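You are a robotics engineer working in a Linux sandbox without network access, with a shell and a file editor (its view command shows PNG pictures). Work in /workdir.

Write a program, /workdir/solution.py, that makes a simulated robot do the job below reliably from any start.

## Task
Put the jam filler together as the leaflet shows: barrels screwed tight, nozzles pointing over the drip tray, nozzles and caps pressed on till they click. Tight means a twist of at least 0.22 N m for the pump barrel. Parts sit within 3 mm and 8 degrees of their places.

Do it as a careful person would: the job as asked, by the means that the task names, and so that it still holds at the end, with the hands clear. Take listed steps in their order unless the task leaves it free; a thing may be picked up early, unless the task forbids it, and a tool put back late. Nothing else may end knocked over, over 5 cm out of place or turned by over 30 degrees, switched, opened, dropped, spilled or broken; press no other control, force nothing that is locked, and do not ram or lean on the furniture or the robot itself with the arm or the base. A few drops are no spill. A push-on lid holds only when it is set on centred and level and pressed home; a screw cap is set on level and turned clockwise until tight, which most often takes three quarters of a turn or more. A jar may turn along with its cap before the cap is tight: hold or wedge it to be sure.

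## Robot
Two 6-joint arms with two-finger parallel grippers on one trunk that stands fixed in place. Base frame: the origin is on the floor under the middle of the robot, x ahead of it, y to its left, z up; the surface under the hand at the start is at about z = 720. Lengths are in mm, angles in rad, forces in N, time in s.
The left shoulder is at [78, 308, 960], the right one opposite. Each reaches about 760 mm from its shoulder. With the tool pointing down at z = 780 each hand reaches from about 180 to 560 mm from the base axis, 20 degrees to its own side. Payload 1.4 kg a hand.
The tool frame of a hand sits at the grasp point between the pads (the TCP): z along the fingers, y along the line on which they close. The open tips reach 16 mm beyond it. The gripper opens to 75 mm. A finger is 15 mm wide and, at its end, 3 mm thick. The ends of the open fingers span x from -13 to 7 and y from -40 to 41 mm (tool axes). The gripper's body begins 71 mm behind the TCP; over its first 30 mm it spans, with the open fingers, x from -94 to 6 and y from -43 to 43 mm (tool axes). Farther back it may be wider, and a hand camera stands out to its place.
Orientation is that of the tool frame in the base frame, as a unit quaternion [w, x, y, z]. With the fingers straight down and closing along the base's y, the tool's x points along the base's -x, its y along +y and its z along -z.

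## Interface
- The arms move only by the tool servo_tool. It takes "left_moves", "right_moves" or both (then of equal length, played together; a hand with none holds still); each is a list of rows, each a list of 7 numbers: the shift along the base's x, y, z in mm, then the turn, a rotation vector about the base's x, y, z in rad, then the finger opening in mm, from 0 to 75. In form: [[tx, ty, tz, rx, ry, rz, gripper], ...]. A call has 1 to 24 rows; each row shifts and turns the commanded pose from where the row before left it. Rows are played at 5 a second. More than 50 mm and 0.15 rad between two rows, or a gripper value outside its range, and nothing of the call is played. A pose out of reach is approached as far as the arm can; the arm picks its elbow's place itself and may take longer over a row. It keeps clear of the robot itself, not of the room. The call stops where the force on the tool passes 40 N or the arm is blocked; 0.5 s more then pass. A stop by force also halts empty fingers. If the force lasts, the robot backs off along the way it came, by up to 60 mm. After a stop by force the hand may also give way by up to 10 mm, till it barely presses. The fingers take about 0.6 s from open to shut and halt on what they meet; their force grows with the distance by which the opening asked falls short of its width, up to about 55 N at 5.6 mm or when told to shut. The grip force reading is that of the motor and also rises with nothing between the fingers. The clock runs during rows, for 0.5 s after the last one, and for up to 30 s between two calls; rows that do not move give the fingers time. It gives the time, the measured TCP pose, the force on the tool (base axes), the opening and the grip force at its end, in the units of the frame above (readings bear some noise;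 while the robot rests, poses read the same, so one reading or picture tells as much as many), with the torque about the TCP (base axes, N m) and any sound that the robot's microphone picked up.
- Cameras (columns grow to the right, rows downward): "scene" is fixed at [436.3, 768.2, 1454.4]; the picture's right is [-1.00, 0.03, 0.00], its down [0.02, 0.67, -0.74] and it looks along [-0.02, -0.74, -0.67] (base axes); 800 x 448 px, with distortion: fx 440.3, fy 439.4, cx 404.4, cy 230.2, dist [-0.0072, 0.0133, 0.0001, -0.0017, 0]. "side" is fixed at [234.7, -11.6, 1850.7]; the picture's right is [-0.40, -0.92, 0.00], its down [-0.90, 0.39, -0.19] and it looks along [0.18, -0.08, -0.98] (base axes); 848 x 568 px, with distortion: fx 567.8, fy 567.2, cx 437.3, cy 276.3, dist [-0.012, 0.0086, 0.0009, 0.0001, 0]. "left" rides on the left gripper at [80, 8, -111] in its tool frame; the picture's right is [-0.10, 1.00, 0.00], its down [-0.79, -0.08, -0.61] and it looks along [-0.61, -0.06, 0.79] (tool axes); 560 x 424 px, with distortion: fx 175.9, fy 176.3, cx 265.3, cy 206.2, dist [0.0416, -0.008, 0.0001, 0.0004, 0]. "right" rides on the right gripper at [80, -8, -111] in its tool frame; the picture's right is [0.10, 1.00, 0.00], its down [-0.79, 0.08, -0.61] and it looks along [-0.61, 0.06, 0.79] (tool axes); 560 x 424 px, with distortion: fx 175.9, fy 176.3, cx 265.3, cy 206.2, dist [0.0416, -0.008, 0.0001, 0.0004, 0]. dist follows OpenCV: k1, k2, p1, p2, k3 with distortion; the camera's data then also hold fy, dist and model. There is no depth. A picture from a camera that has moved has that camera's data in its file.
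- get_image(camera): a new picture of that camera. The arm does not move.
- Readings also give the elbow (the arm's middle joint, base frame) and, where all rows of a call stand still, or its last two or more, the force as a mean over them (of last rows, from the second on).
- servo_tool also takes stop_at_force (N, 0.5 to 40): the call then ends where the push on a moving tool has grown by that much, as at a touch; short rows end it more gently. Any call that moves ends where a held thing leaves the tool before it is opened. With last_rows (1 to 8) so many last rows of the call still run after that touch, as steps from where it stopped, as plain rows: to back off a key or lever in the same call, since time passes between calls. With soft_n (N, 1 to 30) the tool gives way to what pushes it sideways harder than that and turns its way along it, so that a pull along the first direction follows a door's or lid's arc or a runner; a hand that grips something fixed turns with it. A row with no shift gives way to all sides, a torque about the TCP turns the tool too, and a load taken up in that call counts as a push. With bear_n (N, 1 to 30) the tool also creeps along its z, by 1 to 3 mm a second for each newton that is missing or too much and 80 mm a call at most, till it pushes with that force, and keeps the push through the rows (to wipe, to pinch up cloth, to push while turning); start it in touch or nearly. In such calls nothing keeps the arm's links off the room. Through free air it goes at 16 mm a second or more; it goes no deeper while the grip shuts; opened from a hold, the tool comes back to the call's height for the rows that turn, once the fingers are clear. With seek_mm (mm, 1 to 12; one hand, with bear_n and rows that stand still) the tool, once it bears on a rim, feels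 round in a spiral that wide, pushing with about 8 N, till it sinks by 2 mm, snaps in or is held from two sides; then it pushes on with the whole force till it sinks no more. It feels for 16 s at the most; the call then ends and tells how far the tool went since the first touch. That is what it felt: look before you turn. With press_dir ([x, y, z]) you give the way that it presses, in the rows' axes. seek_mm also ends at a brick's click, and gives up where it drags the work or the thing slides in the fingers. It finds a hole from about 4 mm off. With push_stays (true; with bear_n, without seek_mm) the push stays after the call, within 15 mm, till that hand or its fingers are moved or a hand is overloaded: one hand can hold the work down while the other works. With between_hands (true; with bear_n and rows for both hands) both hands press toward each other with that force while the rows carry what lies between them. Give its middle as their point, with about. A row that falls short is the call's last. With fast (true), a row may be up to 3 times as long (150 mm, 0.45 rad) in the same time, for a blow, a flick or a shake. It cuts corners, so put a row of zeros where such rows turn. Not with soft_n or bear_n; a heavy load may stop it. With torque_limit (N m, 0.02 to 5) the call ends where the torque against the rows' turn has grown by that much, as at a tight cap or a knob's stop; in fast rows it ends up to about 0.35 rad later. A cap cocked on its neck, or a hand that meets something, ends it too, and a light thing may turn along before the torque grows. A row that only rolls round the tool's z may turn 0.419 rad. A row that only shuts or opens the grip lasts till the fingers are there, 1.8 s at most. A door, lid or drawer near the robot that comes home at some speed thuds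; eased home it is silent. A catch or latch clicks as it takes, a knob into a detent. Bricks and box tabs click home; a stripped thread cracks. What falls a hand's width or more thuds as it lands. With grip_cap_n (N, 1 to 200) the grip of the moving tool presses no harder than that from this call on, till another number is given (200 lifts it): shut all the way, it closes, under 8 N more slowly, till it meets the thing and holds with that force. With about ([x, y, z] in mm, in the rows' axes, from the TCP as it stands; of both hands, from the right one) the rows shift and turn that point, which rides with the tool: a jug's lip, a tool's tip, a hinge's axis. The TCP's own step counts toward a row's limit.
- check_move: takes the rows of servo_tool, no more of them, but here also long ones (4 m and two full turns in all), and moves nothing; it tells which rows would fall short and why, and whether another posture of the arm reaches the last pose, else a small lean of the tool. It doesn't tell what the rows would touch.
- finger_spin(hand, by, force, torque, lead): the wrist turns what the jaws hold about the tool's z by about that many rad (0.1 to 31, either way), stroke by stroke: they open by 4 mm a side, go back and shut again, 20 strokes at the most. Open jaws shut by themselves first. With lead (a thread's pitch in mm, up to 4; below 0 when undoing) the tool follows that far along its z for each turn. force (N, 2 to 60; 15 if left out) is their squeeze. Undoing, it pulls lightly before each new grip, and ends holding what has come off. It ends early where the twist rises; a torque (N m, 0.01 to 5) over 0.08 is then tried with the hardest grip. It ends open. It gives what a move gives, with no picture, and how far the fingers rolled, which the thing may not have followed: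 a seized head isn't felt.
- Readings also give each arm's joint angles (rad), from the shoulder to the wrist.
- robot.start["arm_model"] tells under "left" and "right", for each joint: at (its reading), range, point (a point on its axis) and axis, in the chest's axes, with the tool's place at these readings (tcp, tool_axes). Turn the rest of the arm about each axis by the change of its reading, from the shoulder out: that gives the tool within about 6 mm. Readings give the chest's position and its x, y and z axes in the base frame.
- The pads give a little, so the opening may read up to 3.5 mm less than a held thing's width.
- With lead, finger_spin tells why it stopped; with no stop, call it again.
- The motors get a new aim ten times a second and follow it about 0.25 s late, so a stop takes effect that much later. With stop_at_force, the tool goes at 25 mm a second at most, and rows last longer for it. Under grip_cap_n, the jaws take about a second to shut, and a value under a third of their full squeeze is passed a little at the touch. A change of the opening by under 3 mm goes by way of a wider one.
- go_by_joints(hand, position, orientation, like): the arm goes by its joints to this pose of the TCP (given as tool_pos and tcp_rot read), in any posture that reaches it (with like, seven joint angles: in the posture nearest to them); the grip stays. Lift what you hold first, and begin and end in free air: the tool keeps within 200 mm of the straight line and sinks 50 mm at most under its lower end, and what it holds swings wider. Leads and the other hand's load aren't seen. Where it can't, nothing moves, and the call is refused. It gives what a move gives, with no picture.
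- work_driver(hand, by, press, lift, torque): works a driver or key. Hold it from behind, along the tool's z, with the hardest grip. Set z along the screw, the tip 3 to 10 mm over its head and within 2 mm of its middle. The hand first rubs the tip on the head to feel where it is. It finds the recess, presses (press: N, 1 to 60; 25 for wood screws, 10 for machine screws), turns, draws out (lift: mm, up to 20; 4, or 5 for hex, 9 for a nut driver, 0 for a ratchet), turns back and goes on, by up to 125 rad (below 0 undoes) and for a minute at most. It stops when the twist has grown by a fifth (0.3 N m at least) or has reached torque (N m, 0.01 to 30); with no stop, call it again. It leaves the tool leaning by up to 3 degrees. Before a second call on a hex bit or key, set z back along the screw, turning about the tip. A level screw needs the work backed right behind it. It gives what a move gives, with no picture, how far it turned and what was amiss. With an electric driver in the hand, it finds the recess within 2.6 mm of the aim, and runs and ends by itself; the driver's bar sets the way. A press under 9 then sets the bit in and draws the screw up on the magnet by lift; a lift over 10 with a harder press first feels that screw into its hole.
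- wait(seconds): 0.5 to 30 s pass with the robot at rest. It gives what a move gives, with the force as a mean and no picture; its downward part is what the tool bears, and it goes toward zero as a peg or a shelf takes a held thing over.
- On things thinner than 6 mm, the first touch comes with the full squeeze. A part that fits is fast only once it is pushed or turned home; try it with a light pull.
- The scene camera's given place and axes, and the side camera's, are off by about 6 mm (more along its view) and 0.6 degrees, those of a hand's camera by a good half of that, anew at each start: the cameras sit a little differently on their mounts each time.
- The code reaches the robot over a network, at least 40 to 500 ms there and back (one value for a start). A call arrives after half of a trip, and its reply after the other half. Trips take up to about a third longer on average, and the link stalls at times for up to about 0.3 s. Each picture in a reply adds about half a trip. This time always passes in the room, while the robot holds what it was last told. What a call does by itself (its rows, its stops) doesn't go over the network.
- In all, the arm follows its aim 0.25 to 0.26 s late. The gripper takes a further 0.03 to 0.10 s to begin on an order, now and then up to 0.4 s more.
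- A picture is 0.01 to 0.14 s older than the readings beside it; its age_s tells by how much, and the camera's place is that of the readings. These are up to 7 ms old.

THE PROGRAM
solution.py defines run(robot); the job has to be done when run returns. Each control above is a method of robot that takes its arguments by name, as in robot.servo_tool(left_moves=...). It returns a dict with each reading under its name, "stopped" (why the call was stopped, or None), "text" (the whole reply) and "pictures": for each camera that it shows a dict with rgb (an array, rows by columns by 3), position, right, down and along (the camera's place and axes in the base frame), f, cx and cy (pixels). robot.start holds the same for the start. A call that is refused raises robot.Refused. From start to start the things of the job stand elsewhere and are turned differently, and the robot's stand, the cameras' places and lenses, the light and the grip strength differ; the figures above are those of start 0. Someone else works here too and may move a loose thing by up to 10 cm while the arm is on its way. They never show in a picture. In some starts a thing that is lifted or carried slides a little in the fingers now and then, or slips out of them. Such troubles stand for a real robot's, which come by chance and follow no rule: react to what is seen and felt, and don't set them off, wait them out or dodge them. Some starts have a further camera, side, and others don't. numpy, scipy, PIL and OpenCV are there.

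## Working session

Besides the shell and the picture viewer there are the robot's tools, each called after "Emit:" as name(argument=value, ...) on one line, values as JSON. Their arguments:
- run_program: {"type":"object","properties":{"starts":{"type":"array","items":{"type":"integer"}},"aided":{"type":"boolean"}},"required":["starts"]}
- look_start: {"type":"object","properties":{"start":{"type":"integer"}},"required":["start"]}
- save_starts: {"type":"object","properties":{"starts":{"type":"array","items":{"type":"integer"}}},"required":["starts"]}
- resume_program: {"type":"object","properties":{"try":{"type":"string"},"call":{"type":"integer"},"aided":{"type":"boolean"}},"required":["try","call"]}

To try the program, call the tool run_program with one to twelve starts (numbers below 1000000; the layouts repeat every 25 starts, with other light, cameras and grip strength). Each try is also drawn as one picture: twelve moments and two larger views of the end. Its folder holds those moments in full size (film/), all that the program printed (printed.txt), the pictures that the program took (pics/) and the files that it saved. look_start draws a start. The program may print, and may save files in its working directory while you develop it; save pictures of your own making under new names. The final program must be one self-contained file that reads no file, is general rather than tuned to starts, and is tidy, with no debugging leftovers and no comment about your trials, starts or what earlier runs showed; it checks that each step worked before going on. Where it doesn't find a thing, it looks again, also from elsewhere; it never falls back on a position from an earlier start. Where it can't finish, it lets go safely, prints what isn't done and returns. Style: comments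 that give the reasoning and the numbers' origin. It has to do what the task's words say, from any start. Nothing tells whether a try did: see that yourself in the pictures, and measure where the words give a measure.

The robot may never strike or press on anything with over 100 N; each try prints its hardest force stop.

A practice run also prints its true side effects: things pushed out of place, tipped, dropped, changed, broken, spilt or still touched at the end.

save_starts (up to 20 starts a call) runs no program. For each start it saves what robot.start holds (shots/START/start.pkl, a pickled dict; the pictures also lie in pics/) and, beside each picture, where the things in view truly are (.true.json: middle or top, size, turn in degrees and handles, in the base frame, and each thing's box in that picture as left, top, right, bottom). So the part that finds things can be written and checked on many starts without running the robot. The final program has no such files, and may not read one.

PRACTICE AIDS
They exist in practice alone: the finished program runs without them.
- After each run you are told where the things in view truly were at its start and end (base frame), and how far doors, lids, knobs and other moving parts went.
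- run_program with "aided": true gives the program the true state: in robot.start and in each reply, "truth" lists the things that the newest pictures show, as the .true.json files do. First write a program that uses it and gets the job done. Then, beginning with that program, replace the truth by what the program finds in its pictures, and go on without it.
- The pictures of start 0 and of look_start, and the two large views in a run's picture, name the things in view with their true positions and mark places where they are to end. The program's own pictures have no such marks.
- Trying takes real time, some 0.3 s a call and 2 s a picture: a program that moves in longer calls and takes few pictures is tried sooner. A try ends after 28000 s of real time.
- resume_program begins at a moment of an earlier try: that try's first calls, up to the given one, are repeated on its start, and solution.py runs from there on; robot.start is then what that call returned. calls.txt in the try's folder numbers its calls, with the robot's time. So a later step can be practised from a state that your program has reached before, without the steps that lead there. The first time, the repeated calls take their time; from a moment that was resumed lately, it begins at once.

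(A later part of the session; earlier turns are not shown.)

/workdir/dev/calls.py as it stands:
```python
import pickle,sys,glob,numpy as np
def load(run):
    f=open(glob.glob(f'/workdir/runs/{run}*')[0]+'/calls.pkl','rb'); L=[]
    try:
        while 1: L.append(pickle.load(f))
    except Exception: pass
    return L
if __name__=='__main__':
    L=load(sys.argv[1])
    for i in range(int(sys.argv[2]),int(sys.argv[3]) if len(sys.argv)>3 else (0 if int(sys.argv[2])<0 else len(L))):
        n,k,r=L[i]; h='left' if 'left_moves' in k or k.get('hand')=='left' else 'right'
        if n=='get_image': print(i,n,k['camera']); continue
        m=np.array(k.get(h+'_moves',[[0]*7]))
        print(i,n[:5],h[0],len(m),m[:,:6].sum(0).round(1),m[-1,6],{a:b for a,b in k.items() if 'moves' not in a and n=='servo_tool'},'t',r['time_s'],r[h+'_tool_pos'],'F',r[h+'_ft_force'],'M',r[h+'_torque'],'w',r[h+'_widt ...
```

Emit:
run_program(starts=[100,101,102,103,104,105,106,107,108,109,110,111], aided=true)

```text
start 100: the program ran to its end; ended at 1371 s after 727 calls; force stops 0; side effects: none; picture: runs/018_start100/film.png
truly, at the start (base frame, mm): drip tray middle [428.0, -446.0, 729.0], turned 161.0 degrees; pump valve middle [651.0, 127.0, 730.0], turned 143.0 degrees; seal ring middle [562.0, 221.0, 724.0], turned 20.0 degrees; piston middle [477.0, 92.0, 769.0], turned -19.0 degrees; pump valve middle [653.0, 61.0, 730.0], turned 76.0 degrees; seal ring middle [642.0, 222.0, 724.0], turned -45.0 degrees; piston middle [580.0, 140.0, 769.0], turned 22.0 degrees; push bar middle [349.0, -51.0, 732.0], turned -97.0 degrees; jam hopper middle [643.0, -284.0, 787.0], turned -77.0 degrees; follower plate middle [419.0, -278.0, 750.0], turned 171.0 degrees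; hopper lid middle [578.0, 357.0, 736.0], turned -137.0 degrees; pump barrel middle [674.0, -129.0, 755.0], turned -10.0 degrees; piston cap middle [410.0, 259.0, 731.0], turned -8.0 degrees; filling nozzle middle [531.0, -253.0, 747.0], turned -77.0 degrees; pump barrel middle [347.0, 246.0, 755.0], turned -29.0 degrees; piston cap middle [340.0, -274.0, 731.0], turned 107.0 degrees
truly, at the end (base frame, mm): drip tray middle [418.0, -39.0, 740.0], turned -93.0 degrees; pump valve middle [512.0, 15.0, 775.0], turned 122.0 degrees; seal ring middle [510.0, 16.0, 769.0], turned -6.0 degrees; piston middle [510.0, 15.0, 836.0], turned -15.0 degrees; seal ring middle [505.0, -104.0, 769.0], turned -87.0 degrees; piston middle [505.0, -104.0, 836.0], turned -10.0 degrees; push bar middle [507.0, -45.0, 874.0], turned -92.0 degrees; jam hopper middle [580.0, -48.0, 824.0], turned -48.0 degrees; follower plate middle [579.0, -48.0, 841.0], turned -170.0 degrees; hopper lid middle [581.0, -48.0, 891.0], turned -177.0 degrees; pump barrel middle [504.0, -104.0, 808.0], turned -12.0 degrees; piston cap middle [505.0, -104.0, 881.0], turned -33.0 degrees; filling nozzle middle [440.0, -62.0, 785.0], turned -94.0 degrees; pump barrel middle [511.0, 15.0, 808.0], turned -69.0 degrees; piston cap middle [510.0, 15.0, 881.0], turned 122.0 degrees; filling nozzle middle [442.0, -19.0, 784.0], turned -93.0 degrees
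the filler isn't where it was
the bar isn't where it was

start 101: the program ran to its end; ended at 362 s after 257 calls; force stops 0; side effects: none; picture: runs/018_start101/film.png
truly, at the start (base frame, mm): drip tray middle [369.0, -256.0, 729.0], turned -89.0 degrees; pump valve middle [589.0, 124.0, 730.0], turned 113.0 degrees; seal ring middle [600.0, 286.0, 724.0], turned 9.0 degrees; piston middle [529.0, 280.0, 769.0], turned -9.0 degrees; pump valve middle [338.0, 189.0, 730.0], turned 88.0 degrees; seal ring middle [463.0, 145.0, 724.0], turned 75.0 degrees; piston middle [669.0, 217.0, 769.0], turned -102.0 degrees; push bar middle [334.0, -38.0, 732.0], turned -83.0 degrees; jam hopper middle [650.0, -264.0, 787.0], turned -94.0 degrees; follower plate middle [455.0, -304.0, 750.0], turned -93.0 degrees; hopper lid middle [507.0, 412.0, 736.0], turned 106.0 degrees; pump barrel middle [440.0, 221.0, 755.0], turned -25.0 degrees; piston cap middle [534.0, 164.0, 731.0], turned 0.0 degrees; filling nozzle middle [552.0, -202.0, 747.0], turned -94.0 degrees; pump barrel middle [666.0, 122.0, 755.0], turned 154.0 degrees; piston cap middle [346.0, 103.0, 731.0], turned 73.0 degrees
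truly, at the end (base frame, mm): drip tray middle [427.0, -49.0, 740.0], turned -90.0 degrees; pump valve middle [515.0, 11.0, 775.0], turned 99.0 degrees; seal ring middle [515.0, 11.0, 769.0], turned -13.0 degrees; piston middle [529.0, 280.0, 769.0], turned -9.0 degrees; pump valve middle [514.0, -110.0, 775.0], turned 51.0 degrees; seal ring middle [410.0, -148.0, 735.0], turned 81.0 degrees; piston middle [669.0, 217.0, 769.0], turned -102.0 degrees; push bar middle [334.0, -38.0, 732.0], turned -83.0 degrees; jam hopper middle [650.0, -264.0, 787.0], turned -94.0 degrees; follower plate middle [455.0, -304.0, 750.0], turned -93.0 degrees; hopper lid middle [507.0, 412.0, 736.0], turned 106.0 degrees; pump barrel middle [440.0, 221.0, 755.0], turned -25.0 degrees; piston cap middle [534.0, 164.0, 731.0], turned 0.0 degrees; filling nozzle middle [448.0, -72.0, 784.0], turned -90.0 degrees; pump barrel middle [666.0, 122.0, 755.0], turned 154.0 degrees; piston cap middle [346.0, 103.0, 731.0], turned 73.0 degrees
the ring can't be set in as it is held
the ring slipped out of the fingers
the ring can't be set in as it is held
the ring can't be set in as it is held
the ring can't be set in as it is held
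the ring slipped out of the fingers

start 102: the program ran to its end; ended at 580 s after 353 calls; force stops 0; side effects: filler barrel0 is still touched; picture: runs/018_start102/film.png
truly, at the start (base frame, mm): drip tray middle [361.0, -215.0, 729.0], turned -90.0 degrees; pump valve middle [634.0, 246.0, 730.0], turned 67.0 degrees; seal ring middle [328.0, 100.0, 724.0], turned -172.0 degrees; piston middle [616.0, 294.0, 769.0], turned -93.0 degrees; pump valve middle [310.0, -8.0, 730.0], turned -178.0 degrees; seal ring middle [489.0, 323.0, 724.0], turned 113.0 degrees; piston middle [644.0, 148.0, 769.0], turned 90.0 degrees; push bar middle [351.0, -17.0, 732.0], turned -89.0 degrees; jam hopper middle [645.0, -249.0, 787.0], turned -101.0 degrees; follower plate middle [446.0, -203.0, 750.0], turned -95.0 degrees; hopper lid middle [353.0, 411.0, 736.0], turned -92.0 degrees; pump barrel middle [359.0, 230.0, 755.0], turned 88.0 degrees; piston cap middle [554.0, 191.0, 731.0], turned 10.0 degrees; filling nozzle middle [555.0, -175.0, 747.0], turned -101.0 degrees; pump barrel middle [447.0, 207.0, 755.0], turned -84.0 degrees; piston cap middle [296.0, -163.0, 731.0], turned -168.0 degrees
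truly, at the end (base frame, mm): drip tray middle [427.0, 0.0, 740.0], turned -90.0 degrees; pump valve middle [514.0, -59.0, 775.0], turned -8.0 degrees; seal ring middle [514.0, 60.0, 769.0], turned -165.0 degrees; piston middle [616.0, 294.0, 769.0], turned -93.0 degrees; pump valve middle [515.0, 60.0, 775.0], turned 167.0 degrees; seal ring middle [515.0, -59.0, 769.0], turned 75.0 degrees; piston middle [644.0, 148.0, 769.0], turned 90.0 degrees; push bar middle [351.0, -17.0, 732.0], turned -89.0 degrees; jam hopper middle [645.0, -249.0, 787.0], turned -101.0 degrees; follower plate middle [446.0, -203.0, 750.0], turned -95.0 degrees; hopper lid middle [353.0, 411.0, 736.0], turned -92.0 degrees; pump barrel middle [239.0, 330.0, 967.0], turned 105.0 degrees; piston cap middle [554.0, 191.0, 731.0], turned 10.0 degrees; filling nozzle middle [448.0, -22.0, 784.0], turned -90.0 degrees; pump barrel middle [447.0, 207.0, 755.0], turned -84.0 degrees; piston cap middle [296.0, -163.0, 731.0], turned -168.0 degrees
the barrel doesn't go in
the barrel can't be set in as it is held
the barrel can't be set in as it is held
the barrel can't be set in as it is held

start 103: the program ran to its end; ended at 805 s after 518 calls; force stops 0; side effects: none; picture: runs/018_start103/film.png
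truly, at the start (base frame, mm): drip tray middle [375.0, -329.0, 729.0], turned -62.0 degrees; pump valve middle [594.0, 147.0, 730.0], turned 5.0 degrees; seal ring middle [635.0, 290.0, 724.0], turned 45.0 degrees; piston middle [673.0, -19.0, 769.0], turned 138.0 degrees; pump valve middle [559.0, 318.0, 730.0], turned 148.0 degrees; seal ring middle [493.0, 163.0, 724.0], turned 92.0 degrees; piston middle [374.0, 313.0, 769.0], turned 150.0 degrees; push bar middle [345.0, 7.0, 732.0], turned -84.0 degrees; jam hopper middle [617.0, -246.0, 787.0], turned -99.0 degrees; follower plate middle [417.0, -201.0, 750.0], turned -5.0 degrees; hopper lid middle [489.0, 433.0, 736.0], turned -47.0 degrees; pump barrel middle [382.0, 213.0, 755.0], turned 78.0 degrees; piston cap middle [378.0, 136.0, 731.0], turned -41.0 degrees; filling nozzle middle [525.0, -176.0, 747.0], turned -99.0 degrees; pump barrel middle [499.0, 261.0, 755.0], turned -12.0 degrees; piston cap middle [338.0, -112.0, 731.0], turned 102.0 degrees
truly, at the end (base frame, mm): drip tray middle [426.0, -1.0, 740.0], turned -90.0 degrees; pump valve middle [515.0, -61.0, 775.0], turned -17.0 degrees; seal ring middle [516.0, -61.0, 769.0], turned 14.0 degrees; piston middle [673.0, -19.0, 769.0], turned 138.0 degrees; pump valve middle [516.0, 60.0, 775.0], turned 117.0 degrees; seal ring middle [515.0, 59.0, 769.0], turned 84.0 degrees; piston middle [374.0, 313.0, 769.0], turned 150.0 degrees; push bar middle [345.0, 7.0, 732.0], turned -84.0 degrees; jam hopper middle [617.0, -246.0, 787.0], turned -99.0 degrees; follower plate middle [417.0, -201.0, 750.0], turned -5.0 degrees; hopper lid middle [489.0, 433.0, 736.0], turned -47.0 degrees; pump barrel middle [515.0, 59.0, 808.0], turned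 56.0 degrees; piston cap middle [378.0, 136.0, 731.0], turned -41.0 degrees; filling nozzle middle [449.0, -23.0, 785.0], turned -89.0 degrees; pump barrel middle [515.0, -61.0, 808.0], turned -58.0 degrees; piston cap middle [338.0, -112.0, 731.0], turned 102.0 degrees
the left hand can't reach there
the barrel isn't to be seen
the barrel isn't to be seen
the barrel isn't to be seen

start 104: the program ran to its end; ended at 918 s after 599 calls; force stops 0; side effects: none; picture: runs/018_start104/film.png
truly, at the start (base frame, mm): drip tray middle [346.0, -260.0, 729.0], turned -91.0 degrees; pump valve middle [317.0, 147.0, 730.0], turned -71.0 degrees; seal ring middle [404.0, 121.0, 724.0], turned 152.0 degrees; piston middle [672.0, 149.0, 769.0], turned 165.0 degrees; pump valve middle [587.0, 248.0, 730.0], turned 21.0 degrees; seal ring middle [583.0, 318.0, 724.0], turned -19.0 degrees; piston middle [672.0, 76.0, 769.0], turned -95.0 degrees; push bar middle [351.0, -44.0, 732.0], turned -84.0 degrees; jam hopper middle [650.0, -279.0, 787.0], turned -95.0 degrees; follower plate middle [451.0, -226.0, 750.0], turned -79.0 degrees; hopper lid middle [439.0, 315.0, 736.0], turned -88.0 degrees; pump barrel middle [566.0, 170.0, 755.0], turned -34.0 degrees; piston cap middle [312.0, 92.0, 731.0], turned 158.0 degrees; filling nozzle middle [553.0, -215.0, 747.0], turned -95.0 degrees; pump barrel middle [486.0, 203.0, 755.0], turned -160.0 degrees; piston cap middle [450.0, -318.0, 731.0], turned -110.0 degrees
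truly, at the end (base frame, mm): drip tray middle [425.0, -51.0, 740.0], turned -89.0 degrees; seal ring middle [515.0, 10.0, 769.0], turned 138.0 degrees; piston middle [672.0, 149.0, 769.0], turned 165.0 degrees; pump valve middle [514.0, -109.0, 775.0], turned -17.0 degrees; seal ring middle [514.0, -109.0, 769.0], turned -50.0 degrees; piston middle [672.0, 76.0, 769.0], turned -95.0 degrees; push bar middle [351.0, -44.0, 732.0], turned -84.0 degrees; jam hopper middle [650.0, -279.0, 787.0], turned -95.0 degrees; follower plate middle [451.0, -226.0, 750.0], turned -79.0 degrees; hopper lid middle [439.0, 315.0, 736.0], turned -88.0 degrees; pump barrel middle [514.0, -110.0, 808.0], turned -70.0 degrees; piston cap middle [312.0, 92.0, 731.0], turned 158.0 degrees; filling nozzle middle [448.0, -72.0, 784.0], turned -90.0 degrees; pump barrel middle [515.0, 10.0, 808.0], turned 169.0 degrees; piston cap middle [450.0, -318.0, 731.0], turned -110.0 degrees; filling nozzle middle [448.0, -28.0, 784.0], turned -90.0 degrees
the left hand can't reach there
the barrel isn't to be seen
the barrel isn't to be seen
the barrel isn't to be seen

start 105: the program ran to its end; ended at 1181 s after 732 calls; force stops 0; side effects: none; picture: runs/018_start105/film.png
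truly, at the start (base frame, mm): drip tray middle [309.0, -275.0, 729.0], turned -79.0 degrees; pump valve middle [311.0, -163.0, 730.0], turned -72.0 degrees; seal ring middle [404.0, 243.0, 724.0], turned -91.0 degrees; piston middle [492.0, 274.0, 769.0], turned -87.0 degrees; pump valve middle [365.0, 192.0, 730.0], turned 5.0 degrees; seal ring middle [306.0, 226.0, 724.0], turned -159.0 degrees; piston middle [544.0, 217.0, 769.0], turned 48.0 degrees; push bar middle [304.0, -52.0, 732.0], turned -88.0 degrees; jam hopper middle [580.0, -270.0, 787.0], turned -90.0 degrees; follower plate middle [407.0, -270.0, 750.0], turned -90.0 degrees; hopper lid middle [377.0, 369.0, 736.0], turned 81.0 degrees; pump barrel middle [680.0, 242.0, 755.0], turned 180.0 degrees; piston cap middle [429.0, 148.0, 731.0], turned -133.0 degrees; filling nozzle middle [478.0, -215.0, 747.0], turned -90.0 degrees; pump barrel middle [530.0, 128.0, 755.0], turned -8.0 degrees; piston cap middle [377.0, 122.0, 731.0], turned 131.0 degrees
truly, at the end (base frame, mm): drip tray middle [377.0, -50.0, 740.0], turned -90.0 degrees; seal ring middle [464.0, -109.0, 769.0], turned -128.0 degrees; piston middle [464.0, -111.0, 836.0], turned -132.0 degrees; pump valve middle [465.0, -110.0, 775.0], turned -28.0 degrees; seal ring middle [464.0, 11.0, 769.0], turned -173.0 degrees; piston middle [465.0, 10.0, 836.0], turned 48.0 degrees; push bar middle [464.0, -50.0, 874.0], turned -90.0 degrees; jam hopper middle [538.0, -51.0, 824.0], turned -64.0 degrees; follower plate middle [537.0, -51.0, 841.0], turned -67.0 degrees; hopper lid middle [538.0, -50.0, 891.0], turned 28.0 degrees; pump barrel middle [465.0, -110.0, 808.0], turned 135.0 degrees; piston cap middle [465.0, 10.0, 881.0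], turned -148.0 degrees; filling nozzle middle [398.0, -72.0, 784.0], turned -90.0 degrees; pump barrel middle [465.0, 10.0, 808.0], turned -29.0 degrees; piston cap middle [464.0, -111.0, 881.0], turned 101.0 degrees; filling nozzle middle [398.0, -28.0, 784.0], turned -89.0 degrees
the valve wasn't gripped as meant
the bar isn't where it was

start 106: the program ran to its end; ended at 322 s after 210 calls; force stops 0; side effects: filler valve1 is still touched; picture: runs/018_start106/film.png
truly, at the start (base frame, mm): drip tray middle [404.0, -215.0, 729.0], turned 4.0 degrees; pump valve middle [404.0, 459.0, 730.0], turned -161.0 degrees; seal ring middle [572.0, 298.0, 724.0], turned -75.0 degrees; piston middle [497.0, 334.0, 769.0], turned 11.0 degrees; pump valve middle [260.0, 90.0, 730.0], turned -163.0 degrees; seal ring middle [332.0, 468.0, 724.0], turned 28.0 degrees; piston middle [617.0, 150.0, 769.0], turned -156.0 degrees; push bar middle [302.0, 150.0, 732.0], turned -90.0 degrees; jam hopper middle [580.0, -70.0, 787.0], turned -90.0 degrees; follower plate middle [362.0, -63.0, 750.0], turned -95.0 degrees; hopper lid middle [513.0, 439.0, 736.0], turned -144.0 degrees; pump barrel middle [398.0, 308.0, 755.0], turned -76.0 degrees; piston cap middle [303.0, 31.0, 731.0], turned 60.0 degrees; filling nozzle middle [478.0, -15.0, 747.0], turned -90.0 degrees; pump barrel middle [286.0, 272.0, 755.0], turned -97.0 degrees; piston cap middle [377.0, -144.0, 731.0], turned -74.0 degrees
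truly, at the end (base frame, mm): drip tray middle [376.0, 149.0, 740.0], turned -90.0 degrees; pump valve middle [464.0, 210.0, 775.0], turned 160.0 degrees; seal ring middle [572.0, 298.0, 724.0], turned -75.0 degrees; piston middle [497.0, 334.0, 769.0], turned 11.0 degrees; pump valve middle [242.0, 326.0, 972.0], turned -125.0 degrees; seal ring middle [332.0, 468.0, 724.0], turned 28.0 degrees; piston middle [617.0, 150.0, 769.0], turned -156.0 degrees; push bar middle [302.0, 150.0, 732.0], turned -90.0 degrees; jam hopper middle [580.0, -70.0, 787.0], turned -90.0 degrees; follower plate middle [362.0, -63.0, 750.0], turned -95.0 degrees; hopper lid middle [513.0, 439.0, 736.0], turned -144.0 degrees; pump barrel middle [398.0, 308.0, 755.0], turned -76.0 degrees; piston cap middle [303.0, 31.0, 731.0], turned 60.0 degrees; filling nozzle middle [398.0, 172.0, 784.0], turned -90.0 degrees; pump barrel middle [286.0, 272.0, 755.0], turned -97.0 degrees; piston cap middle [377.0, -144.0, 731.0], turned -74.0 degrees
the filler isn't where it was
the left hand can't reach there
the valve can't be set in as it is held
the valve can't be set in as it is held
the valve can't be set in as it is held

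start 107: the program ran to its end; ended at 438 s after 235 calls; force stops 0; side effects: filler seal0 is still touched; picture: runs/018_start107/film.png
truly, at the start (base frame, mm): drip tray middle [295.0, -252.0, 729.0], turned 106.0 degrees; pump valve middle [310.0, 252.0, 730.0], turned -169.0 degrees; seal ring middle [378.0, 135.0, 724.0], turned -101.0 degrees; piston middle [360.0, 227.0, 769.0], turned 178.0 degrees; pump valve middle [304.0, 173.0, 730.0], turned -95.0 degrees; seal ring middle [284.0, 79.0, 724.0], turned -152.0 degrees; piston middle [608.0, 310.0, 769.0], turned 174.0 degrees; push bar middle [305.0, -94.0, 732.0], turned -87.0 degrees; jam hopper middle [598.0, -257.0, 787.0], turned -91.0 degrees; follower plate middle [398.0, -223.0, 750.0], turned -91.0 degrees; hopper lid middle [505.0, 429.0, 736.0], turned 5.0 degrees; pump barrel middle [634.0, 87.0, 755.0], turned 151.0 degrees; piston cap middle [496.0, 246.0, 731.0], turned -74.0 degrees; filling nozzle middle [497.0, -200.0, 747.0], turned -91.0 degrees; pump barrel middle [557.0, 153.0, 755.0], turned 82.0 degrees; piston cap middle [377.0, -362.0, 731.0], turned -15.0 degrees
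truly, at the end (base frame, mm): drip tray middle [374.0, -47.0, 740.0], turned 89.0 degrees; pump valve middle [461.0, -108.0, 775.0], turned 168.0 degrees; seal ring middle [346.0, -284.0, 947.0], turned -143.0 degrees; piston middle [360.0, 227.0, 769.0], turned 178.0 degrees; pump valve middle [463.0, 11.0, 775.0], turned -96.0 degrees; seal ring middle [463.0, 11.0, 769.0], turned -175.0 degrees; piston middle [608.0, 310.0, 769.0], turned 174.0 degrees; push bar middle [305.0, -94.0, 732.0], turned -87.0 degrees; jam hopper middle [598.0, -257.0, 787.0], turned -91.0 degrees; follower plate middle [398.0, -223.0, 750.0], turned -91.0 degrees; hopper lid middle [505.0, 429.0, 736.0], turned 5.0 degrees; pump barrel middle [634.0, 87.0, 755.0], turned 151.0 degrees; piston cap middle [496.0, 246.0, 731.0], turned -74.0 degrees; filling nozzle middle [395.0, -68.0, 784.0], turned -93.0 degrees; pump barrel middle [557.0, 153.0, 755.0], turned 82.0 degrees; piston cap middle [377.0, -362.0, 731.0], turned -15.0 degrees
the ring can't be set in as it is held
the ring can't be set in as it is held
the ring can't be set in as it is held
the ring can't be set in as it is held

start 108: the program ran to its end; ended at 228 s after 155 calls; force stops 0; side effects: filler valve0 is still touched; picture: runs/018_start108/film.png
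truly, at the start (base frame, mm): drip tray middle [396.0, -177.0, 729.0], turned -163.0 degrees; pump valve middle [390.0, 270.0, 730.0], turned 71.0 degrees; seal ring middle [370.0, 362.0, 724.0], turned 170.0 degrees; piston middle [560.0, 511.0, 769.0], turned -84.0 degrees; pump valve middle [343.0, 236.0, 730.0], turned -95.0 degrees; seal ring middle [498.0, 292.0, 724.0], turned -103.0 degrees; piston middle [740.0, 322.0, 769.0], turned 51.0 degrees; push bar middle [347.0, -13.0, 732.0], turned -77.0 degrees; jam hopper middle [630.0, -170.0, 787.0], turned -90.0 degrees; follower plate middle [418.0, -312.0, 750.0], turned 39.0 degrees; hopper lid middle [468.0, 392.0, 736.0], turned -101.0 degrees; pump barrel middle [496.0, 216.0, 755.0], turned -102.0 degrees; piston cap middle [607.0, 354.0, 731.0], turned 14.0 degrees; filling nozzle middle [528.0, -115.0, 747.0], turned -90.0 degrees; pump barrel middle [609.0, 284.0, 755.0], turned -2.0 degrees; piston cap middle [412.0, -90.0, 731.0], turned 143.0 degrees
truly, at the end (base frame, mm): drip tray middle [426.0, 49.0, 740.0], turned -90.0 degrees; pump valve middle [442.0, 106.0, 908.0], turned 60.0 degrees; seal ring middle [370.0, 362.0, 724.0], turned 170.0 degrees; piston middle [560.0, 511.0, 769.0], turned -84.0 degrees; pump valve middle [431.0, 217.0, 730.0], turned -95.0 degrees; seal ring middle [498.0, 292.0, 724.0], turned -103.0 degrees; piston middle [740.0, 322.0, 769.0], turned 51.0 degrees; push bar middle [347.0, -13.0, 732.0], turned -77.0 degrees; jam hopper middle [630.0, -170.0, 787.0], turned -90.0 degrees; follower plate middle [418.0, -312.0, 750.0], turned 39.0 degrees; hopper lid middle [468.0, 392.0, 736.0], turned -101.0 degrees; pump barrel middle [496.0, 216.0, 755.0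], turned -102.0 degrees; piston cap middle [607.0, 354.0, 731.0], turned 14.0 degrees; filling nozzle middle [448.0, 28.0, 784.0], turned -90.0 degrees; pump barrel middle [609.0, 284.0, 755.0], turned -2.0 degrees; piston cap middle [412.0, -90.0, 731.0], turned 143.0 degrees
the valve isn't where it was
the left hand can't reach there
the valve can't be set in as it is held
the valve can't be set in as it is held

start 109: the program ran to its end; ended at 1011 s after 711 calls; force stops 1, the hardest at 41 N; side effects: none; picture: runs/018_start109/film.png
truly, at the start (base frame, mm): drip tray middle [380.0, -310.0, 729.0], turned -30.0 degrees; pump valve middle [293.0, 374.0, 730.0], turned -30.0 degrees; seal ring middle [369.0, 374.0, 724.0], turned -29.0 degrees; piston middle [642.0, 126.0, 769.0], turned -123.0 degrees; pump valve middle [258.0, -12.0, 730.0], turned 130.0 degrees; seal ring middle [425.0, 244.0, 724.0], turned 46.0 degrees; piston middle [283.0, 439.0, 769.0], turned -37.0 degrees; push bar middle [305.0, 13.0, 732.0], turned -88.0 degrees; jam hopper middle [604.0, -178.0, 787.0], turned -87.0 degrees; follower plate middle [386.0, -127.0, 750.0], turned -105.0 degrees; hopper lid middle [501.0, 480.0, 736.0], turned -77.0 degrees; pump barrel middle [331.0, 240.0, 755.0], turned 2.0 degrees; piston cap middle [287.0, 147.0, 731.0], turned 22.0 degrees; filling nozzle middle [500.0, -127.0, 747.0], turned -87.0 degrees; pump barrel middle [522.0, 332.0, 755.0], turned -131.0 degrees; piston cap middle [296.0, -172.0, 731.0], turned -135.0 degrees
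truly, at the end (base frame, mm): drip tray middle [376.0, 50.0, 740.0], turned -90.0 degrees; pump valve middle [465.0, 110.0, 775.0], turned -68.0 degrees; seal ring middle [465.0, -9.0, 769.0], turned -83.0 degrees; piston middle [464.0, -10.0, 836.0], turned -137.0 degrees; pump valve middle [465.0, -11.0, 775.0], turned 107.0 degrees; seal ring middle [464.0, 110.0, 769.0], turned 30.0 degrees; piston middle [464.0, 110.0, 836.0], turned -60.0 degrees; push bar middle [465.0, 51.0, 874.0], turned -89.0 degrees; jam hopper middle [538.0, 51.0, 824.0], turned -59.0 degrees; follower plate middle [537.0, 52.0, 841.0], turned -83.0 degrees; hopper lid middle [537.0, 52.0, 891.0], turned -130.0 degrees; pump barrel middle [465.0, 110.0, 808.0], turned -147.0 degrees; piston cap middle [464.0, -10.0, 881.0], turned 30.0 degrees; filling nozzle middle [398.0, 28.0, 784.0], turned -90.0 degrees; pump barrel middle [465.0, -10.0, 808.0], turned -166.0 degrees; piston cap middle [464.0, 110.0, 881.0], turned -91.0 degrees
the left hand was stopped: stopped in row 1 (left hand): the force on the tool passed its limit at 41 N (the readings are from after the stop) (hand on the robot's body); the commanded pose is now the measured one

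start 110: the program ran to its end; ended at 1089 s after 712 calls; force stops 0; side effects: none; picture: runs/018_start110/film.png
truly, at the start (base frame, mm): drip tray middle [347.0, -225.0, 729.0], turned -88.0 degrees; pump valve middle [534.0, 138.0, 730.0], turned -62.0 degrees; seal ring middle [613.0, 157.0, 724.0], turned 52.0 degrees; piston middle [672.0, 64.0, 769.0], turned -94.0 degrees; pump valve middle [553.0, 333.0, 730.0], turned 32.0 degrees; seal ring middle [679.0, 301.0, 724.0], turned 98.0 degrees; piston middle [415.0, 286.0, 769.0], turned -176.0 degrees; push bar middle [342.0, 79.0, 732.0], turned 86.0 degrees; jam hopper middle [652.0, -225.0, 787.0], turned -85.0 degrees; follower plate middle [449.0, -206.0, 750.0], turned -88.0 degrees; hopper lid middle [554.0, 459.0, 736.0], turned 65.0 degrees; pump barrel middle [515.0, 210.0, 755.0], turned 68.0 degrees; piston cap middle [414.0, 214.0, 731.0], turned -114.0 degrees; filling nozzle middle [546.0, -178.0, 747.0], turned -85.0 degrees; pump barrel middle [610.0, 232.0, 755.0], turned 168.0 degrees; piston cap middle [374.0, -336.0, 731.0], turned -46.0 degrees
truly, at the end (base frame, mm): drip tray middle [423.0, 8.0, 740.0], turned -92.0 degrees; pump valve middle [508.0, -56.0, 775.0], turned -92.0 degrees; seal ring middle [507.0, -55.0, 769.0], turned 79.0 degrees; piston middle [507.0, -56.0, 836.0], turned -105.0 degrees; pump valve middle [512.0, 64.0, 775.0], turned -7.0 degrees; seal ring middle [513.0, 63.0, 769.0], turned 51.0 degrees; piston middle [513.0, 65.0, 836.0], turned 160.0 degrees; push bar middle [511.0, 5.0, 874.0], turned 87.0 degrees; jam hopper middle [583.0, 1.0, 824.0], turned -65.0 degrees; follower plate middle [583.0, 2.0, 841.0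], turned -60.0 degrees; hopper lid middle [581.0, 2.0, 891.0], turned 18.0 degrees; pump barrel middle [513.0, 64.0, 808.0], turned -40.0 degrees; piston cap middle [513.0, 65.0, 881.0], turned -156.0 degrees; filling nozzle middle [443.0, -15.0, 784.0], turned -93.0 degrees; pump barrel middle [508.0, -56.0, 808.0], turned 129.0 degrees; piston cap middle [507.0, -56.0, 881.0], turned -11.0 degrees
the follower isn't where it was

start 111: the program ran to its end; ended at 336 s after 195 calls; force stops 0; side effects: filler valve0 is still touched; picture: runs/018_start111/film.png
truly, at the start (base frame, mm): drip tray middle [307.0, -239.0, 729.0], turned -70.0 degrees; pump valve middle [260.0, 28.0, 730.0], turned 13.0 degrees; seal ring middle [544.0, 326.0, 724.0], turned -7.0 degrees; piston middle [640.0, -31.0, 769.0], turned -137.0 degrees; pump valve middle [299.0, 355.0, 730.0], turned 164.0 degrees; seal ring middle [446.0, 153.0, 724.0], turned -167.0 degrees; piston middle [465.0, 260.0, 769.0], turned -155.0 degrees; push bar middle [302.0, 0.0, 732.0], turned -90.0 degrees; jam hopper middle [597.0, -248.0, 787.0], turned -98.0 degrees; follower plate middle [407.0, -220.0, 750.0], turned -90.0 degrees; hopper lid middle [457.0, 439.0, 736.0], turned -155.0 degrees; pump barrel middle [598.0, 209.0, 755.0], turned -33.0 degrees; piston cap middle [309.0, 193.0, 731.0], turned 175.0 degrees; filling nozzle middle [504.0, -180.0, 747.0], turned -98.0 degrees; pump barrel middle [397.0, 251.0, 755.0], turned 77.0 degrees; piston cap middle [344.0, -362.0, 731.0], turned 131.0 degrees
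truly, at the end (base frame, mm): drip tray middle [377.0, 0.0, 740.0], turned -90.0 degrees; pump valve middle [462.0, 59.0, 807.0], turned 64.0 degrees; seal ring middle [544.0, 326.0, 724.0], turned -7.0 degrees; piston middle [640.0, -31.0, 769.0], turned -137.0 degrees; pump valve middle [464.0, 61.0, 775.0], turned 97.0 degrees; seal ring middle [446.0, 153.0, 724.0], turned -167.0 degrees; piston middle [465.0, 260.0, 769.0], turned -155.0 degrees; push bar middle [302.0, 0.0, 732.0], turned -90.0 degrees; jam hopper middle [597.0, -248.0, 787.0], turned -98.0 degrees; follower plate middle [407.0, -220.0, 750.0], turned -90.0 degrees; hopper lid middle [457.0, 439.0, 736.0], turned -155.0 degrees; pump barrel middle [598.0, 209.0, 755.0], turned -33.0 degrees; piston cap middle [309.0, 193.0, 731.0], turned 175.0 degrees; filling nozzle middle [398.0, -22.0, 784.0], turned -90.0 degrees; pump barrel middle [397.0, 251.0, 755.0], turned 77.0 degrees; piston cap middle [344.0, -362.0, 731.0], turned 131.0 degrees
the valve isn't where it was
the left hand can't reach there
the valve slipped out of the fingers
the left hand can't reach there
```

```bash
cd /workdir; grep Mem /tmp/mem.txt | sort -k3 -n | tail -1; grep load /tmp/mem.txt | awk 'NR%12==0{print $(NF-2)}' | tr '\n' ' '; for r in runs/018_*; do echo; echo $r; grep -E "TROUBLE|END|SLID|heard|stop " $r/log.txt | cut -c1-170 | head -14; done
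```

```text
Mem:            3984        1930        1918          13         356        2054
2.14, 1.28, 0.46, 0.45, 0.35, 0.43, 0.41, 0.06, 
runs/018_start100
92    SLID nozzle 0.45>0.54 [-1.5  0.   0.   0.   0.   0. ] d[ 0.8 -4.6] z53 tilt0
109    stop stopped in row 3 (right hand): it sank and bears again, or is held from two sides; the com
191 TROUBLE the filler isn't where it was [([514.0, 17.0, 812.0], [807.0, 817.0], 1), ([642.0, 222.0, 724.0], [720.0, 728.0], 0)]
216    stop stopped in row 3 (left hand): it sank and bears again, or is held from two sides; the comm
258    SLID barrel 0.46>0.54 [ 0.   0.  -1.5  0.   0.   0. ] d[ 0.6 -0.9] z91 tilt1
275    stop stopped in row 3 (left hand): it sank and bears again, or is held from two sides; the comm
372    SLID barrel 0.30>0.49 [-1.5  0.   0.   0.   0.   0. ] d[-1.1 -3. ] z38 tilt1
527 TROUBLE the bar isn't where it was [([324.0, -1.0, 732.0], [720.0, 744.0], 0)]
624    stop stopped in row 3 (left hand): it sank and bears again, or is held from two sides; the comm
727 END 17 cpu 85.307255414

runs/018_start101
40    SLID tray 0.44>0.58 [ 1.9  0.  -0.1  0.   6.   0. ] d[ 0.5 -3. ] z19 tilt0
176 TROUBLE the ring can't be set in as it is held [([603.0, 287.0, 764.0], [760.0, 769.0], 1), ([463.0, 145.0, 724.0], [720.0, 728.0], 0)]
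178    stop stopped in row 8 (left hand): the held thing left the tool; the commanded pose is now the 
178 TROUBLE the ring slipped out of the fingers [([604.0, 289.0, 724.0], [720.0, 728.0], 0), ([463.0, 145.0, 724.0], [720.0, 728.0], 0)]
198    SLID ring 0.63>0.73 [-1.5  0.   0.   0.   0.   0. ] d[-0.8 -1.8] z38 tilt2
233 TROUBLE the ring can't be set in as it is held [([515.0, 11.0, 769.0], [765.0, 773.0], 0), ([466.0, 144.0, 762.0], [758.0, 766.0], 0)]
243 TROUBLE the ring can't be set in as it is held [([515.0, 11.0, 769.0], [765.0, 773.0], 0), ([237.0, -333.0, 977.0], [956.0, 998.0], 34)]
253 TROUBLE the ring can't be set in as it is held [([515.0, 11.0, 769.0], [765.0, 773.0], 0), ([426.0, -111.0, 922.0], [904.0, 939.0], 27)]
257    stop stopped in row 15 (right hand): the held thing left the tool; the commanded pose is now th
257    heard thud
257 TROUBLE the ring slipped out of the fingers [([515.0, 11.0, 769.0], [765.0, 773.0], 0), ([410.0, -148.0, 735.0], [731.0, 739.0], 0)]
257 END 6 cpu 54.65652967

runs/018_start102
31    SLID tray 0.57>0.67 [-1.5  0.   3.   0.   0.   0. ] d[-3.1  0.9] z41 tilt0
233    SLID ring 0.36>0.67 [-1.5  0.  -1.5  0.   0.   0. ] d[1.8 2.1] z43 tilt1
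290    stop stopped in row 3 (left hand): it sank and bears again, or is held from two sides; the comm
322 TROUBLE the barrel doesn't go in [([502.0, 68.0, 823.0], [787.0, 859.0], 2), ([447.0, 207.0, 755.0], [720.0, 790.0], 0)]
333 TROUBLE the barrel can't be set in as it is held [([237.0, 332.0, 968.0], [928.0, 1008.0], 12), ([447.0, 207.0, 755.0], [720.0, 790.0], 0)]
339    SLID barrel 0.41>0.50 [ 0.   0.  -1.5  0.   0.   0. ] d[-0.5  2. ] z177 tilt18
343 TROUBLE the barrel can't be set in as it is held [([431.0, 115.0, 900.0], [863.0, 937.0], 4), ([447.0, 207.0, 755.0], [720.0, 790.0], 0)]
353 TROUBLE the barrel can't be set in as it is held [([239.0, 330.0, 967.0], [927.0, 1007.0], 12), ([447.0, 207.0, 755.0], [720.0, 790.0], 0)]
353 END 7 cpu 53.988018408

runs/018_start103
30    SLID tray 0.54>0.66 [0.2 0.  1.4 0.  6.  0. ] d[3.4 0.2] z40 tilt0
216    SLID barrel 0.46>0.54 [ 0.  0. -3.  0.  0.  0.] d[2.7 1.2] z70 tilt1
448 TROUBLE the left hand can't reach there [([515.0, 59.0, 808.0], [773.0, 843.0], 0), ([515.0, -61.0, 808.0], [773.0, 843.0], 0)]
472 TROUBLE the barrel isn't to be seen [([515.0, 59.0, 808.0], [773.0, 843.0], 0), ([515.0, -61.0, 808.0], [773.0, 843.0], 0)]
495 TROUBLE the barrel isn't to be seen [([515.0, 59.0, 808.0], [773.0, 843.0], 0), ([515.0, -61.0, 808.0], [773.0, 843.0], 0)]
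518 TROUBLE the barrel isn't to be seen [([515.0, 59.0, 808.0], [773.0, 843.0], 0), ([515.0, -61.0, 808.0], [773.0, 843.0], 0)]
518 END 8 cpu 111.772066428

runs/018_start104
30    SLID tray 0.53>0.67 [0.1 0.  1.5 0.  6.  0. ] d[3.1 5.9] z42 tilt1
205    SLID ring 0.08>0.60 [-4.5  0.   0.   0.   0.   0. ] d[3.5 7.9] z45 tilt2
532 TROUBLE the left hand can't reach there [([514.0, -110.0, 808.0], [773.0, 843.0], 0), ([515.0, 10.0, 808.0], [773.0, 843.0], 0)]
555 TROUBLE the barrel isn't to be seen [([514.0, -110.0, 808.0], [773.0, 843.0], 0), ([515.0, 10.0, 808.0], [773.0, 843.0], 0)]
577 TROUBLE the barrel isn't to be seen [([514.0, -110.0, 808.0], [773.0, 843.0], 0), ([515.0, 10.0, 808.0], [773.0, 843.0], 0)]
599 TROUBLE the barrel isn't to be seen [([514.0, -110.0, 808.0], [773.0, 843.0], 0), ([515.0, 10.0, 808.0], [773.0, 843.0], 0)]
599 END 8 cpu 108.683818701

runs/018_start105
30    SLID tray 0.52>0.63 [ 1.6  0.  -1.5 -0.   6.  -0. ] d[ 4.  -1.1] z42 tilt0
34    SLID tray 0.51>0.63 [ 1.7  0.   0.1 -0.   6.  -0. ] d[ 4.7 -1.2] z24 tilt1
147 TROUBLE the valve wasn't gripped as meant [([465.0, 11.0, 775.0], [765.0, 785.0], 0), ([366.0, 194.0, 730.0], [720.0, 740.0], 0)]
169    SLID valve 0.29>0.51 [-1.5  0.  -1.5  0.   0.   0. ] d[ 6.2 -1.2] z38 tilt2
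368    SLID barrel 0.41>0.55 [ 0.  0. -3.  0.  0.  0.] d[ 3.9 -1.9] z36 tilt1
504    stop stopped in row 3 (left hand): it sank and bears again, or is held from two sides; the comm
547 TROUBLE the bar isn't where it was [([282.0, 19.0, 732.0], [720.0, 744.0], 0)]
655    SLID hopper 0.40>0.53 [-1.5  0.   0.   0.   0.   0. ] d[ 2.8 -3.6] z48 tilt2
709    SLID lid 0.35>0.66 [-3.   0.   1.5  0.   0.   0. ] d[ 3.1 -3.9] z44 tilt0
732 END 17 cpu 89.95468236

runs/018_start106
33 TROUBLE the filler isn't where it was [([373.0, 145.0, 766.0], [756.0, 777.0], 1)]
140    SLID valve 0.28>0.38 [ -2.4   0.   -0.6   0.  -11.9   0. ] d[ 1.1 -7.1] z76 tilt1
153    stop stopped in row 3 (left hand): it sank and bears again, or is held from two sides; the comm
171    SLID valve 0.29>0.46 [ 9.9  0.  -8.  -0.  11.9  0. ] d[  8.4 -11.6] z75 tilt1
180    SLID valve 0.25>0.53 [ -7.5   0.    2.1   0.  -23.9  -0. ] d[  6.1 -10.3] z65 tilt9
180 TROUBLE the left hand can't reach there [([464.0, 210.0, 775.0], [765.0, 785.0], 0), ([454.0, 93.0, 798.0], [785.0, 811.0], 9)]
190 TROUBLE the valve can't be set in as it is held [([464.0, 210.0, 775.0], [765.0, 785.0], 0), ([244.0, 323.0, 973.0], [961.0, 984.0], 5)]
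200 TROUBLE the valve can't be set in as it is held [([464.0, 210.0, 775.0], [765.0, 785.0], 0), ([434.0, 101.0, 908.0], [897.0, 919.0], 3)]
210 TROUBLE the valve can't be set in as it is held [([464.0, 210.0, 775.0], [765.0, 785.0], 0), ([242.0, 326.0, 972.0], [960.0, 983.0], 5)]
210 END 4 cpu 46.898563184

runs/018_start107
31    SLID tray 0.61>0.70 [-1.5  0.   3.   0.   0.   0. ] d[ 3.  -0.9] z42 tilt0
87    SLID nozzle 0.37>0.58 [-2.3  0.   1.5 -0.  -6.   0. ] d[ 5.  -2.7] z49 tilt3
100    stop stopped in row 3 (right hand): it sank and bears again, or is held from two sides; the com
134    stop stopped in row 3 (left hand): it sank and bears again, or is held from two sides; the comm
191    stop stopped in row 3 (left hand): it sank and bears again, or is held from two sides; the comm
207    SLID ring 0.61>0.76 [-1.5  0.  -1.5  0.   0.   0. ] d[ 3.7 -1.7] z40 tilt0
207 TROUBLE the ring can't be set in as it is held [([378.0, 134.0, 764.0], [760.0, 768.0], 0), ([463.0, 11.0, 769.0], [765.0, 773.0], 0)]
217 TROUBLE the ring can't be set in as it is held [([246.0, -332.0, 981.0], [969.0, 992.0], 14), ([463.0, 11.0, 769.0], [765.0, 773.0], 0)]
226 TROUBLE the ring can't be set in as it is held [([437.0, -111.0, 924.0], [916.0, 931.0], 6), ([463.0, 11.0, 769.0], [765.0, 773.0], 0)]
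235 TROUBLE the ring can't be set in as it is held [([346.0, -284.0, 947.0], [932.0, 962.0], 20), ([463.0, 11.0, 769.0], [765.0, 773.0], 0)]
235 END 6 cpu 54.178611977

runs/018_start108
114 TROUBLE the valve isn't where it was [([390.0, 270.0, 730.0], [720.0, 740.0], 0), ([397.0, 224.0, 730.0], [720.0, 741.0], 0)]
136    SLID valve 0.29>0.41 [ -3.9   0.    1.2  -0.  -11.9  -0. ] d[ 7.  -1.5] z76 tilt2
136 TROUBLE the left hand can't reach there [([514.0, 113.0, 807.0], [796.0, 818.0], 2), ([431.0, 217.0, 730.0], [720.0, 740.0], 0)]
146 TROUBLE the valve can't be set in as it is held [([250.0, 324.0, 972.0], [960.0, 983.0], 4), ([431.0, 217.0, 730.0], [720.0, 740.0], 0)]
155 TROUBLE the valve can't be set in as it is held [([442.0, 106.0, 908.0], [896.0, 919.0], 4), ([431.0, 217.0, 730.0], [720.0, 740.0], 0)]
155 END 3 cpu 42.608865305

runs/018_start109
107    stop stopped in row 3 (right hand): it sank and bears again, or is held from two sides; the com
265    SLID barrel 0.42>0.50 [-1.5  0.   4.5  0.   0.   0. ] d[2.3 1. ] z62 tilt0
501    stop stopped in row 1 (left hand): the force on the tool passed its limit at 41 N (the readings
501 TROUBLE the left hand was stopped: stopped in row 1 (left hand): the force on the tool passed its limit at 41 N (the readings are from after the stop) (hand on the ro
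584    stop stopped in row 3 (left hand): it sank and bears again, or is held from two sides; the comm
648    stop stopped in row 3 (right hand): it sank and bears again, or is held from two sides; the com
711 END 17 cpu 81.738355885

runs/018_start110
35    SLID tray 0.36>0.57 [3. 0. 0. 0. 0. 0.] d[ 4.2 -4.6] z25 tilt0
356    stop stopped in row 3 (left hand): it sank and bears again, or is held from two sides; the comm
366    stop stopped in row 3 (left hand): it sank and bears again, or is held from two sides; the comm
526    SLID bar 0.44>0.57 [-1.5  0.   0.   0.   0.   0. ] d[ 1.  -5.3] z42 tilt0
577    stop stopped in row 3 (left hand): it sank and bears again, or is held from two sides; the comm
622    SLID hopper 0.27>0.36 [-1.5  0.   1.5  0.   0.   0. ] d[ 1.5 -5.4] z45 tilt2
644 TROUBLE the follower isn't where it was [([455.0, -256.0, 750.0], [720.0, 780.0], 0)]
712 END 17 cpu 84.01290833

runs/018_start111
53    SLID nozzle 0.34>0.54 [-1.5  0.   0.   0.   0.   0. ] 
103 TROUBLE the valve isn't where it was [([260.0, 28.0, 730.0], [720.0, 740.0], 0), ([276.0, 304.0, 730.0], [720.0, 740.0], 0)]
132    SLID valve 0.31>0.42 [ -4.1   0.    0.7   0.  -11.9   0. ] d[2.1 5.2] z75 tilt1
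132 TROUBLE the left hand can't reach there [([260.0, 28.0, 730.0], [720.0, 740.0], 0), ([462.0, 62.0, 805.0], [795.0, 816.0], 1)]
156    stop stopped in row 3 (left hand): the held thing left the tool; the commanded pose is now the 
156 TROUBLE the valve slipped out of the fingers [([260.0, 28.0, 730.0], [720.0, 740.0], 0), ([464.0, 61.0, 775.0], [765.0, 785.0], 0)]
195    SLID valve 0.29>0.39 [-13.9   0.   10.3  -0.  -23.9  -0. ] d[-3.9  8.2] z76 tilt1
195 TROUBLE the left hand can't reach there [([462.0, 59.0, 807.0], [796.0, 817.0], 1), ([464.0, 61.0, 775.0], [765.0, 785.0], 0)]
195 END 3 cpu 55.465819181
```

```bash
cd /workdir/runs; pkill -f "sleep 20"; f(){ awk -v a=$2 -v b=$3 '$1>=a && $1<=b' 018_start$1/log.txt | grep -vE "home|vantage" | cut -c1-175; echo; }; f 102 262 322; f 103 432 450; f 109 492 502; python ../dev/calls.py 018_start109 498 502 | cut -c1-200; f 106 125 153
```

```text
264   brought t399 off[-3.2  2.5] z87.1 lean[0.3 0.1] part 60/0.70 filler 0.71/271 L0 F[0.2, 0.0, -0.2] w40.0  | d[-1.7  1.6] z85 tilt2
270   by hand t405 off[-0.2 -0.3] z69.4 lean[0.2 0. ] part 60/0.68 filler 0.75/269 L0 F[-3.6, 1.6, -1.1] w40.0  | d[-1.4  1.5] z67 tilt2
272   aimed t408 off[ 0.1 -0.5] z68.3 lean[0.3 0.1] part 60/0.68 filler 0.75/269 L0 F[-2.7, 2.0, -1.9] w40.0  | d[-1.9  1.6] z66 tilt2
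273   pushed t409 off[-2.6  0.2] z62.7 lean[ 0.3 -0.2] part 60/0.68 filler 0.75/269 L0 F[2.0, -1.5, 8.6] w40.0  | d[-0.1  2.1] z62 tilt0
274   sought t426 off[-2.1 -0.8] z62.8 lean[-0.9  0.1] part 60/0.68 filler 0.75/269 L0 F[0.6, 1.3, 1.2] w39.9  | d[0.1 2.9] z62 tilt0
280   by hand t432 off[ 0.2 -0.2] z70.8 lean[-0.3  0.6] part 61/0.75 filler 0.77/271 L0 F[-5.1, 1.5, -1.8] w39.9  | d[-1.6  0.7] z69 tilt1
288   aimed t441 off[-0.2  1.4] z69.3 lean[-0.  -0.5] part 61/0.75 filler 0.77/271 L0 F[4.5, -2.2, 1.9] w39.9  | d[-0.4  2.8] z66 tilt2
289   pushed t442 off[0.3 2.9] z67.1 lean[-0.1 -0.4] part 61/0.75 filler 0.77/271 L0 F[-5.3, 2.4, 8.6] w39.9  | d[-0.8  1.3] z66 tilt2
290    stop stopped in row 3 (left hand): it sank and bears again, or is held from two sides; the comm
290   sought t455 off[-2.7 -2.1] z63.3 lean[-1.3  1.1] part 61/0.75 filler 0.77/271 L0 F[-4.9, 4.7, -1.3] w39.9  | d[0.9 3.3] z62 tilt0
296   by hand t460 off[0.2 1. ] z68.8 lean[0.3 0. ] part 65/0.67 filler 0.75/265 L0 F[-0.8, 1.0, -0.2] w39.9  | d[-1.8  1. ] z65 tilt2
304   aimed t469 off[-0.1  0.9] z69.5 lean[-0.  -0.3] part 65/0.67 filler 0.75/265 L0 F[0.3, -0.4, 1.3] w40.1  | d[-1.2  0.3] z67 tilt1
305   pushed t471 off[-2.1  1.9] z63.1 lean[0.4 0.2] part 65/0.67 filler 0.75/265 L0 F[3.8, -0.7, 8.6] w40.1  | d[-0.5  0.1] z62 tilt0
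306   sought t488 off[-2.5 -0.6] z63.3 lean[-0.8  0.5] part 65/0.67 filler 0.75/265 L0 F[8.7, 0.6, 2.5] w40.1  | d[0.6 2.3] z62 tilt0
312   by hand t493 off[-1.3 -0.2] z68.3 lean[0.1 0.2] part 64/0.66 filler 0.76/262 L0 F[-5.5, 1.5, -1.6] w40.1  | d[-2.3  0.9] z68 tilt1
320   aimed t503 off[0.1 0.2] z70.3 lean[-0.1 -0.2] part 64/0.66 filler 0.76/262 L0 F[-0.6, 1.1, -2.0] w40.1  | d[-3.6  4.7] z68 tilt1
321   pushed t504 off[-2.6  1.3] z67.6 lean[-0.2 -0.1] part 64/0.66 filler 0.76/262 L0 F[-3.2, 2.4, 10.9] w40.1  | d[-1.9  4.6] z67 tilt1
322   sought t512 off[-15.3   7.9] z67.4 lean[-0.1 -0.7] part 64/0.66 filler 0.76/262 L0 F[-6.0, 3.0, 3.5] w40.1  | d[-0.2  2.4] z67 tilt2
322 TROUBLE the barrel doesn't go in [([502.0, 68.0, 823.0], [787.0, 859.0], 2), ([447.0, 207.0, 755.0], [720.0, 790.0], 0)]

435   stroke 20 M0.08 the torque grew by the amount asked; the t630 off[0.1 0. ] z76.7 lean[ 0. -0.] part 72/0.41 filler 0.58/361 L0   | d[3.4 1.5] z53 tilt0
440    no match left
443   stroke 25 M-0.05 the torque grew by the amount asked; the t640 off[0.1 0. ] z76.7 lean[ 0. -0.] part 0/0.00 filler 0.00/0 L1   | d[3.4 1.5] z53 tilt0
448 TROUBLE the left hand can't reach there [([515.0, 59.0, 808.0], [773.0, 843.0], 0), ([515.0, -61.0, 808.0], [773.0, 843.0], 0)]

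494   left t728 off[-0.2  0. ] z67.0 lean[-0.1  0.2] part 29/0.70 filler 0.72/262 L0   | d[3.9 0.1] z67 tilt0
494 == cp 11
494 ### 11 bar left tilt 20 cost 0.5 at [301.1  12.1 720. ]
501    stop stopped in row 1 (left hand): the force on the tool passed its limit at 41 N (the readings
501 TROUBLE the left hand was stopped: stopped in row 1 (left hand): the force on the tool passed its limit at 41 N (the readings are from after the stop) (hand on the robot's

498 get_image left
499 servo l 3 [ -1.   -0.3 -16.5   0.    0.   -0. ] 75.0 {} t 735.2 [285.5, 15.3, 754.5] F [14.9, 3.2, 28.5] M [-0.22, 5.0, -0.42] w 75.1 0.0  
500 servo l 2 [ 7.2  1.6 -4.6  0.  -0.1  0. ] 75.0 {} t 736.2 [283.5, 14.4, 751.0] F [18.2, 5.2, 32.6] M [-0.42, 5.92, -0.61] w 75.1 0.1  
501 servo l 1 [ 0.   2.  -2.5  0.  -0.   0. ] 75.0 {} t 737.3 [285.3, 10.9, 754.7] F [10.6, 0.2, 10.9] M [0.0, 2.25, -0.14] w 75.1 0.1 stopped in row 1 (left hand): the force on the tool passed its li
126   left t195 off[-0.3 -0.6] z46.5 lean[-0.4 -0.3] yaw0.0 part 45/0.96 filler 0.86/208 L0   | 
126 == cp 3
126 ### 3 valve left tilt 0 cost 4.7 at [401.3 467.2 720.3]
138   brought t217 off[0.2 1.6] z93.5 lean[-0.7  0.1] part 15/0.71 filler 0.88/288 L0 F[0.5, 0.2, 1.3] w12.3  | d[ 2.1 -8. ] z93 tilt1
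140    SLID valve 0.28>0.38 [ -2.4   0.   -0.6   0.  -11.9   0. ] d[ 1.1 -7.1] z76 tilt1
148   by hand t225 off[-0.5 -0.2] z67.9 lean[-0.2 -0.1] part 17/0.75 filler 0.84/282 L0 F[-0.3, -0.5, -0.7] w12.3  | d[ 1.6 -8.2] z65 tilt10
151   aimed t228 off[ 0.2 -0.6] z68.6 lean[-0.3  0.1] part 17/0.75 filler 0.84/282 L0 F[-1.9, 0.7, -1.0] w12.3  | d[ 0.9 -8.9] z66 tilt10
152   pushed t230 off[-1.2 -0.6] z64.4 lean[0.  0.1] part 17/0.75 filler 0.84/282 L0 F[2.2, -0.3, 4.8] w12.3  | d[ 1.3 -7.8] z63 tilt10
153    stop stopped in row 3 (left hand): it sank and bears again, or is held from two sides; the comm
153   sought t232 off[ 0.8 -1. ] z52.2 lean[-0.8  0.3] part 17/0.75 filler 0.84/282 L0 F[-5.8, 1.1, 0.3] w12.3  | d[ 2.3 -7.4] z50 tilt9
```

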